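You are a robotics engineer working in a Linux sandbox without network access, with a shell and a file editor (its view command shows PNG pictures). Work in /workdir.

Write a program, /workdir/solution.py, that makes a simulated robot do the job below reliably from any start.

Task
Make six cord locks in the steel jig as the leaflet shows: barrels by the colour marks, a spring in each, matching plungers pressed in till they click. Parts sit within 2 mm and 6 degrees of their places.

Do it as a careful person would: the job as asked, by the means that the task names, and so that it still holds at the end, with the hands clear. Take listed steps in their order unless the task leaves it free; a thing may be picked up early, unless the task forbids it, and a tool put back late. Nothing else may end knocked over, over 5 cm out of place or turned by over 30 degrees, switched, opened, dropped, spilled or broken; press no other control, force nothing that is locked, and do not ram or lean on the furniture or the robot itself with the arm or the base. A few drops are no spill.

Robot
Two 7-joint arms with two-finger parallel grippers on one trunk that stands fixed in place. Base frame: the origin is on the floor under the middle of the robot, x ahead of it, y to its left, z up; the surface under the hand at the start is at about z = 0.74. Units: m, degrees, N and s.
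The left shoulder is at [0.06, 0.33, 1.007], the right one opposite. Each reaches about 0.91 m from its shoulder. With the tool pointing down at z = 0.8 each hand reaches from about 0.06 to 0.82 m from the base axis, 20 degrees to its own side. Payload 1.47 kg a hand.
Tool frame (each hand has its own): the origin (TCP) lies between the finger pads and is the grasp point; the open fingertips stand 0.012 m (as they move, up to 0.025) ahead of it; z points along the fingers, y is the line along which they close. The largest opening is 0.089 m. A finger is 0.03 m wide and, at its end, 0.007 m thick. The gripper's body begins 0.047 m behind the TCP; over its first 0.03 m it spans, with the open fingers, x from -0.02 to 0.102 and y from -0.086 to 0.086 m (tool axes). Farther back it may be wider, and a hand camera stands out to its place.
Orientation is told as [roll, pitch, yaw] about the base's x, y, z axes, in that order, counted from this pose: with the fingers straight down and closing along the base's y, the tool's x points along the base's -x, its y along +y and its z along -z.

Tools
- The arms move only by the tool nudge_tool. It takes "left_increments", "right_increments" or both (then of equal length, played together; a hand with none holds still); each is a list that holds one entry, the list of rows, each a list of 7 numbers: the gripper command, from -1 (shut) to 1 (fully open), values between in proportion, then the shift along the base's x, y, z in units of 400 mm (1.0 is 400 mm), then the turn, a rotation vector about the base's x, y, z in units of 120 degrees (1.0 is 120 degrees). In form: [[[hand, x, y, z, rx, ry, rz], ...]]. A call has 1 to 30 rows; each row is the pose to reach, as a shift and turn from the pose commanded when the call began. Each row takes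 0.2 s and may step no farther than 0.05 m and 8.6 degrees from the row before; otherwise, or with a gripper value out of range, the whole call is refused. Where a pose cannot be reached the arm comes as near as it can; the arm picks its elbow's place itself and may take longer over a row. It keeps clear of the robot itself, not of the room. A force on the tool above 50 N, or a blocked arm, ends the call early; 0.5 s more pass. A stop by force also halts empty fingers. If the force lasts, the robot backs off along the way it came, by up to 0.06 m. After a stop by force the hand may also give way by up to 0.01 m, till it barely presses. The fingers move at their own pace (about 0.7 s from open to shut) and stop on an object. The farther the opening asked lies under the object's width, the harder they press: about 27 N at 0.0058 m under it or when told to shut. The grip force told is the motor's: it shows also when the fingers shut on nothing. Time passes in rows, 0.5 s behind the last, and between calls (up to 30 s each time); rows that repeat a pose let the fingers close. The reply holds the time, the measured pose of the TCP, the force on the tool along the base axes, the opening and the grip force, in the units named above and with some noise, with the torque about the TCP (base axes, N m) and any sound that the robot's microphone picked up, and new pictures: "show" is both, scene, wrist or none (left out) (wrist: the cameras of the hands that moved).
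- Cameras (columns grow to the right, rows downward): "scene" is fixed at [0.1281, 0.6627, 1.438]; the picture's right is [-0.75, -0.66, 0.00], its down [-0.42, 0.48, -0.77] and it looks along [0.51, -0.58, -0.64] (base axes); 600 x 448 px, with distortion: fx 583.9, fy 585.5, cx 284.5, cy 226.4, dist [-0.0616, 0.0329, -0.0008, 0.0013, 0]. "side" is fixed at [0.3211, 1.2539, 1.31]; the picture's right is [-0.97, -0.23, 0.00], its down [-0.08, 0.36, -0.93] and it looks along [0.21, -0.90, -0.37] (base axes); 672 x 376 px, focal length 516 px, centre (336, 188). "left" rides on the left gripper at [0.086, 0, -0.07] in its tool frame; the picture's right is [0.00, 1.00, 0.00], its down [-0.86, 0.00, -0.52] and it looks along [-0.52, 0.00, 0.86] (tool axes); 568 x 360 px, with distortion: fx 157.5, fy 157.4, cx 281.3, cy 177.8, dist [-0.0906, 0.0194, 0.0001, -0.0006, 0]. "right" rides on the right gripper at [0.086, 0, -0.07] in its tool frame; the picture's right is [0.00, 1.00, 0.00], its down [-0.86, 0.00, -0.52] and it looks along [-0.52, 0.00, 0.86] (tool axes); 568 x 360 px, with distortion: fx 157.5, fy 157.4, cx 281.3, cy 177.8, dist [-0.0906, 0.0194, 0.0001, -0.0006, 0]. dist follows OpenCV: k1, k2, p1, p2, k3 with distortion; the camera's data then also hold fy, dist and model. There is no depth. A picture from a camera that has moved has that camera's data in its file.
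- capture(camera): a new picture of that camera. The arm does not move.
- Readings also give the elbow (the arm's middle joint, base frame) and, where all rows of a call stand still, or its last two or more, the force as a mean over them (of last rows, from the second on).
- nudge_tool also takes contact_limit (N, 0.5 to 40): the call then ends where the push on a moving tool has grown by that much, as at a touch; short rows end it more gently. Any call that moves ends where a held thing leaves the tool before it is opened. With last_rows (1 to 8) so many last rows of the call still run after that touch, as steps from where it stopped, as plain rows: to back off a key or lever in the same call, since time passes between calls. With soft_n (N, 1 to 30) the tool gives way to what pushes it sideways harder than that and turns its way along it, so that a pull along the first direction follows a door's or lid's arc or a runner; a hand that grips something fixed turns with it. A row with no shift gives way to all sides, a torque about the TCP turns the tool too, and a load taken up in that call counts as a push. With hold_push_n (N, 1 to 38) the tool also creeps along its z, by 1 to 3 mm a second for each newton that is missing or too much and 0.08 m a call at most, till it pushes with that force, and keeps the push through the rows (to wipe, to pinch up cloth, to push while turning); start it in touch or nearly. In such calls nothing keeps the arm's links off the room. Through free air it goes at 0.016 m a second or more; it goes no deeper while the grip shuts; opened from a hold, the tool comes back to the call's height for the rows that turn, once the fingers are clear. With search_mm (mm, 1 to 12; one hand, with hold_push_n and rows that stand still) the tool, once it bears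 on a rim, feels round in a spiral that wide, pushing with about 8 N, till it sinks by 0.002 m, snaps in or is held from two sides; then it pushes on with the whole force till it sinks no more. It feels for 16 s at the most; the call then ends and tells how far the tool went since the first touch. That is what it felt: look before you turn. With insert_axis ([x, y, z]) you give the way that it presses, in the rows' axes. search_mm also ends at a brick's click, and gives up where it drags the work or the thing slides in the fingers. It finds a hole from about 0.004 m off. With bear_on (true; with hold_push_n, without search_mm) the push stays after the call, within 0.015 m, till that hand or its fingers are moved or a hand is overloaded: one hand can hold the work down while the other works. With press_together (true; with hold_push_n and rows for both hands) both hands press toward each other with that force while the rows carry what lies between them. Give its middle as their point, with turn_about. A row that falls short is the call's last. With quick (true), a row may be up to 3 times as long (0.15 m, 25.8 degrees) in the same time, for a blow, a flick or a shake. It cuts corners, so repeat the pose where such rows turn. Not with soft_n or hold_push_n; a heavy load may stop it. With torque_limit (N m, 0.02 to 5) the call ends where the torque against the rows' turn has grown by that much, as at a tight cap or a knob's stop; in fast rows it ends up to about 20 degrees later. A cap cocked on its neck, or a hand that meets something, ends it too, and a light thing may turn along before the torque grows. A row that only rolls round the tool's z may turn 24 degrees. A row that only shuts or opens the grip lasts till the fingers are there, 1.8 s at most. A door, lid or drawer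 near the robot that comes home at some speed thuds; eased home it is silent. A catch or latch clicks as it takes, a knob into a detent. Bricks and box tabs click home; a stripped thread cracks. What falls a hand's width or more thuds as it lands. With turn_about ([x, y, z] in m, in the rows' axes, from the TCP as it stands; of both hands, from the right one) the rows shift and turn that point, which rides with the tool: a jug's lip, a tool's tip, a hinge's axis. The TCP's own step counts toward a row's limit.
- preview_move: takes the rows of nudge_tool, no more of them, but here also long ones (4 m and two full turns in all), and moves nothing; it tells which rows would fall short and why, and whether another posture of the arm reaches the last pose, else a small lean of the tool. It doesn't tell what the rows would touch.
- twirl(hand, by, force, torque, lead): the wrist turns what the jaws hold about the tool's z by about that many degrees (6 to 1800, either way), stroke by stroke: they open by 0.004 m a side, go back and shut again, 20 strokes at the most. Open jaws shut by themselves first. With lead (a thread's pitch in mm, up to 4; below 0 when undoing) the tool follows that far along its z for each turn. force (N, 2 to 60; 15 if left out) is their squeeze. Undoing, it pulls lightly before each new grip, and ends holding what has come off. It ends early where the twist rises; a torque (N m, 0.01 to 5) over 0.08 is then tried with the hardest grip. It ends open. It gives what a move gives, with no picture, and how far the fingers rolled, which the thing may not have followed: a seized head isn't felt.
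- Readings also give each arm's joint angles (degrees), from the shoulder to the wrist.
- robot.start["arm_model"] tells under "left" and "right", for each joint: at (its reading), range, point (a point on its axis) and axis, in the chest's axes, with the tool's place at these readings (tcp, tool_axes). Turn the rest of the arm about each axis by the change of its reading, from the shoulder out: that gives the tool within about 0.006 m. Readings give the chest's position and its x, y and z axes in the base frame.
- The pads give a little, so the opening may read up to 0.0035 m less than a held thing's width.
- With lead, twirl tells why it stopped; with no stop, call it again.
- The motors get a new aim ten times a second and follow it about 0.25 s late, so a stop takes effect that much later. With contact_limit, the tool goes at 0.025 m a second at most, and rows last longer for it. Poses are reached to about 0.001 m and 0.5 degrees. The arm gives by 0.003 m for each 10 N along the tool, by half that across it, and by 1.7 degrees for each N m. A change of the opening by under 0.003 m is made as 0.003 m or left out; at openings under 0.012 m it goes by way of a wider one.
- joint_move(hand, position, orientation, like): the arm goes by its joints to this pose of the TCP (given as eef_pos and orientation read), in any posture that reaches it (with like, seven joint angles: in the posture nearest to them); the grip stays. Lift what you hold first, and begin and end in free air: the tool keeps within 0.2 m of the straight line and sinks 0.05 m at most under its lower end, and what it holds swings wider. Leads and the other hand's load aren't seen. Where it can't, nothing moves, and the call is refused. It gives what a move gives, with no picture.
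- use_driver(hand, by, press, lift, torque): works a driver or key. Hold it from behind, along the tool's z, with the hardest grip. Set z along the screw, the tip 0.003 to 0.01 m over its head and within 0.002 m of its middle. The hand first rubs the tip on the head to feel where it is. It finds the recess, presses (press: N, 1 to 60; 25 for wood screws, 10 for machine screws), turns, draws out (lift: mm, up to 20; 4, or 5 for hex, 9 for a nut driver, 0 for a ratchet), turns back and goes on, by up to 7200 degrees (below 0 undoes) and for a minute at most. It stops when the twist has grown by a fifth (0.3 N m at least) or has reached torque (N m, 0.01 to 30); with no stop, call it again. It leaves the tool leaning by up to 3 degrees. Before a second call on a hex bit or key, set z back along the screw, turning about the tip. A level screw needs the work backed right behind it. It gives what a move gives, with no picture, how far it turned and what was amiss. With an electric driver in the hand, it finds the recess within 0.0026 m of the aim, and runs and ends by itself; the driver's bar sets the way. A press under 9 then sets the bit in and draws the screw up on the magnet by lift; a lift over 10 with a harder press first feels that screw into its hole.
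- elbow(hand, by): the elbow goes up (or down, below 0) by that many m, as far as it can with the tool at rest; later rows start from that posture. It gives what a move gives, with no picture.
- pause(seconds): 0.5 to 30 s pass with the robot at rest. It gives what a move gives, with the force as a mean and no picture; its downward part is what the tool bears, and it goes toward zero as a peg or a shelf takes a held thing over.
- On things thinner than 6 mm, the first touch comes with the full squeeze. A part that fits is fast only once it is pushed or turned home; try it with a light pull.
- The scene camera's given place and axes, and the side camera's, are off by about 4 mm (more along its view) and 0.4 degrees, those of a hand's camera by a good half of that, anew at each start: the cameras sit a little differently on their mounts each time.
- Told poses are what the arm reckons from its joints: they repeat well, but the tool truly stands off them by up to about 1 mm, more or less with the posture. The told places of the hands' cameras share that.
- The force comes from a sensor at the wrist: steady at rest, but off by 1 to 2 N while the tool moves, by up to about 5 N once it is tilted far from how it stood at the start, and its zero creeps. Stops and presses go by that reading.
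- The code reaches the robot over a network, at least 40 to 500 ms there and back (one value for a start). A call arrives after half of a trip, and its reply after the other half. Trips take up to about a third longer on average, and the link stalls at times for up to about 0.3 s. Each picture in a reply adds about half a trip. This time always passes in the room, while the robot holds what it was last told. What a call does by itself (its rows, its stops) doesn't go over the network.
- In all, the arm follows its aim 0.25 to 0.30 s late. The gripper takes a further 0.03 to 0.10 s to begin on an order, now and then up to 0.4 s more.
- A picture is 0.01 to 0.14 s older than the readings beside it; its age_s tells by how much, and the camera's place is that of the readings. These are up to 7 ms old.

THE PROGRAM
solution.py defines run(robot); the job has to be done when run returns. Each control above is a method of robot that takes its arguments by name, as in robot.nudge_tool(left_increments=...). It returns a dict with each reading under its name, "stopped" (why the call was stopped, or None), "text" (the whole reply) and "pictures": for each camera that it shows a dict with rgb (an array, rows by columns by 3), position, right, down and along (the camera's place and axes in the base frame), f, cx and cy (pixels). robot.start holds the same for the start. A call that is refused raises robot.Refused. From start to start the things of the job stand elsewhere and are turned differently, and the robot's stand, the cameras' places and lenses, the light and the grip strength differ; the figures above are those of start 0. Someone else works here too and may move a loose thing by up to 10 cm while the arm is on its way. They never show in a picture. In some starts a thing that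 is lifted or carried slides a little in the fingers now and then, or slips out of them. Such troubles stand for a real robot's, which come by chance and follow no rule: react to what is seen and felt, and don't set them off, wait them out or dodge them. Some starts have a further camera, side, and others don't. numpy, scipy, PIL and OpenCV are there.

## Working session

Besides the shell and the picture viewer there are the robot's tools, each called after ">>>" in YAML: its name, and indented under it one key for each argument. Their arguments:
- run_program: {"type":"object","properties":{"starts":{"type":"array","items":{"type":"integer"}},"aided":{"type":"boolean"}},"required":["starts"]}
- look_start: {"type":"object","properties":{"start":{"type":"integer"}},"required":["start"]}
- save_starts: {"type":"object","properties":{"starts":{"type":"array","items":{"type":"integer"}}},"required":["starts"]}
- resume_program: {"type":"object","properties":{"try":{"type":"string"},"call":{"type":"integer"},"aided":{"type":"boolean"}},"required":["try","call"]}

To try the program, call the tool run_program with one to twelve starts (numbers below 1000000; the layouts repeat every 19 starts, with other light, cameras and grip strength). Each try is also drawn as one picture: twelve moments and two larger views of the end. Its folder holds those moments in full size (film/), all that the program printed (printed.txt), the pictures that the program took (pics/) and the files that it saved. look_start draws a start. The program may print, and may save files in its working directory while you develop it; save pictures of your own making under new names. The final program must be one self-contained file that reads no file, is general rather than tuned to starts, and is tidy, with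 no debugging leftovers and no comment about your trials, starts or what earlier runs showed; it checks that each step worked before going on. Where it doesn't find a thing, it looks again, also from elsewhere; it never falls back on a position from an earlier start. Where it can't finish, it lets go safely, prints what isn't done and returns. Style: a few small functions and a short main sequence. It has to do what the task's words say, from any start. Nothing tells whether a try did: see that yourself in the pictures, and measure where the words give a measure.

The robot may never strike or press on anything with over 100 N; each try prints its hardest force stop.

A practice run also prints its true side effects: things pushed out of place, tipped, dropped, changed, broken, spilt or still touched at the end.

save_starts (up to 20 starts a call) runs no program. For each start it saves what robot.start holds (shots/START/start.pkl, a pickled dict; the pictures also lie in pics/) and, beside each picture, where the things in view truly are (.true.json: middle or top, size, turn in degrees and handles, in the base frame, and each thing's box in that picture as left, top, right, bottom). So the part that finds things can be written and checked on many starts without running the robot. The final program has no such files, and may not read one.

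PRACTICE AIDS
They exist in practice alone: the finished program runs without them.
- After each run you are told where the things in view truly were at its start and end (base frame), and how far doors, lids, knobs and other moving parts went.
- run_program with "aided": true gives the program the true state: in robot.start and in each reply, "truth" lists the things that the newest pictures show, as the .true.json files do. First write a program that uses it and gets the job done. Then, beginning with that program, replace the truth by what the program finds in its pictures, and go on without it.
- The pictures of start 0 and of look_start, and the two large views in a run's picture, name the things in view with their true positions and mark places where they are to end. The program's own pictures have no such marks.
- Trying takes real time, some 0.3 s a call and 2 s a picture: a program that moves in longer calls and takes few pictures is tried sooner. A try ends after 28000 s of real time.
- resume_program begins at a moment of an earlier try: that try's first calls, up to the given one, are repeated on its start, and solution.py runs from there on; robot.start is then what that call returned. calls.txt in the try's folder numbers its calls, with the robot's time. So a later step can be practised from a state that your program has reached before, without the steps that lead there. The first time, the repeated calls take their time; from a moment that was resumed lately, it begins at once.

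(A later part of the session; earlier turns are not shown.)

View /workdir/tmp/a.png

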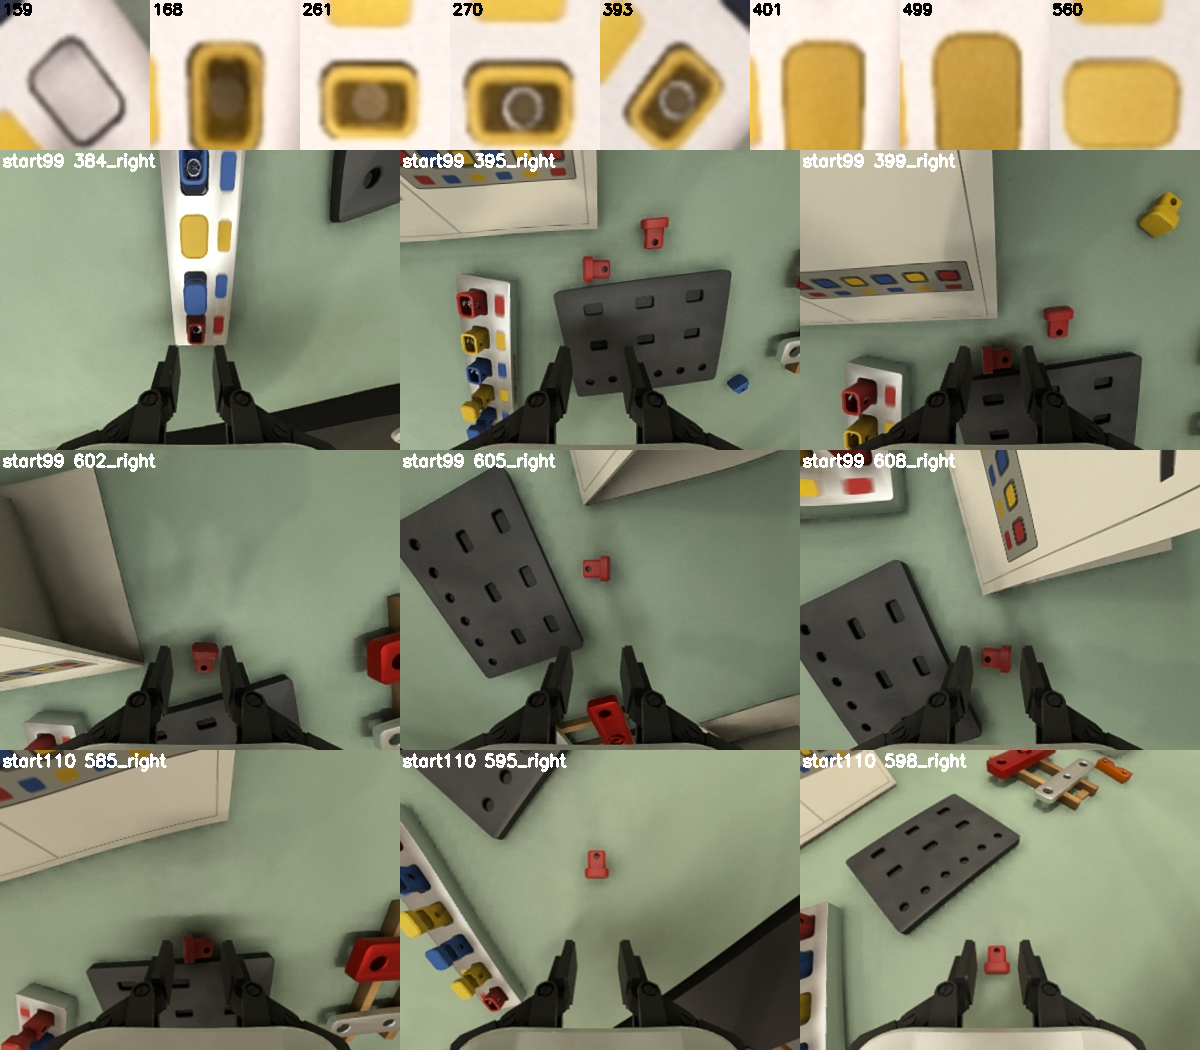

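```bash
cd /workdir && md5sum solution.py runs/047_start88/solution.py runs/048_start111/solution.py && grep -l Trouble runs/04[78]_*/printed.txt | wc -l && cat runs/04[78]_*/printed.txt | sed 's/[0-9.]\+ mm//; s/row [0-9]*//' | sort | uniq -c | sort -rn
```

```text
97967e84c67a6729f27d4376f412b3fe  solution.py
97967e84c67a6729f27d4376f412b3fe  runs/047_start88/solution.py
97967e84c67a6729f27d4376f412b3fe  runs/048_start111/solution.py
9
     24 6 of 6 cord locks are made.
      3 Trouble: the spring isn't where it seemed to be
      2 Trouble: the plunger isn't where it seemed to be
      2 Trouble: the move was stopped: stopped in  (right hand): the held thing left the tool; the commanded pose is now the measured one
      2 Trouble: the hand fell short of its aim
      2 Trouble: the barrel isn't where it seemed to be
      1 Trouble: the spring has jammed in pocket 1
      1 Trouble: the plunger stops  short of its seat
      1 Trouble: the plunger has slipped out of the fingers
      1 Trouble: the fingers shut to  on the spring
      1 Trouble: no spring is in sight that a hand can bring to the jig
```

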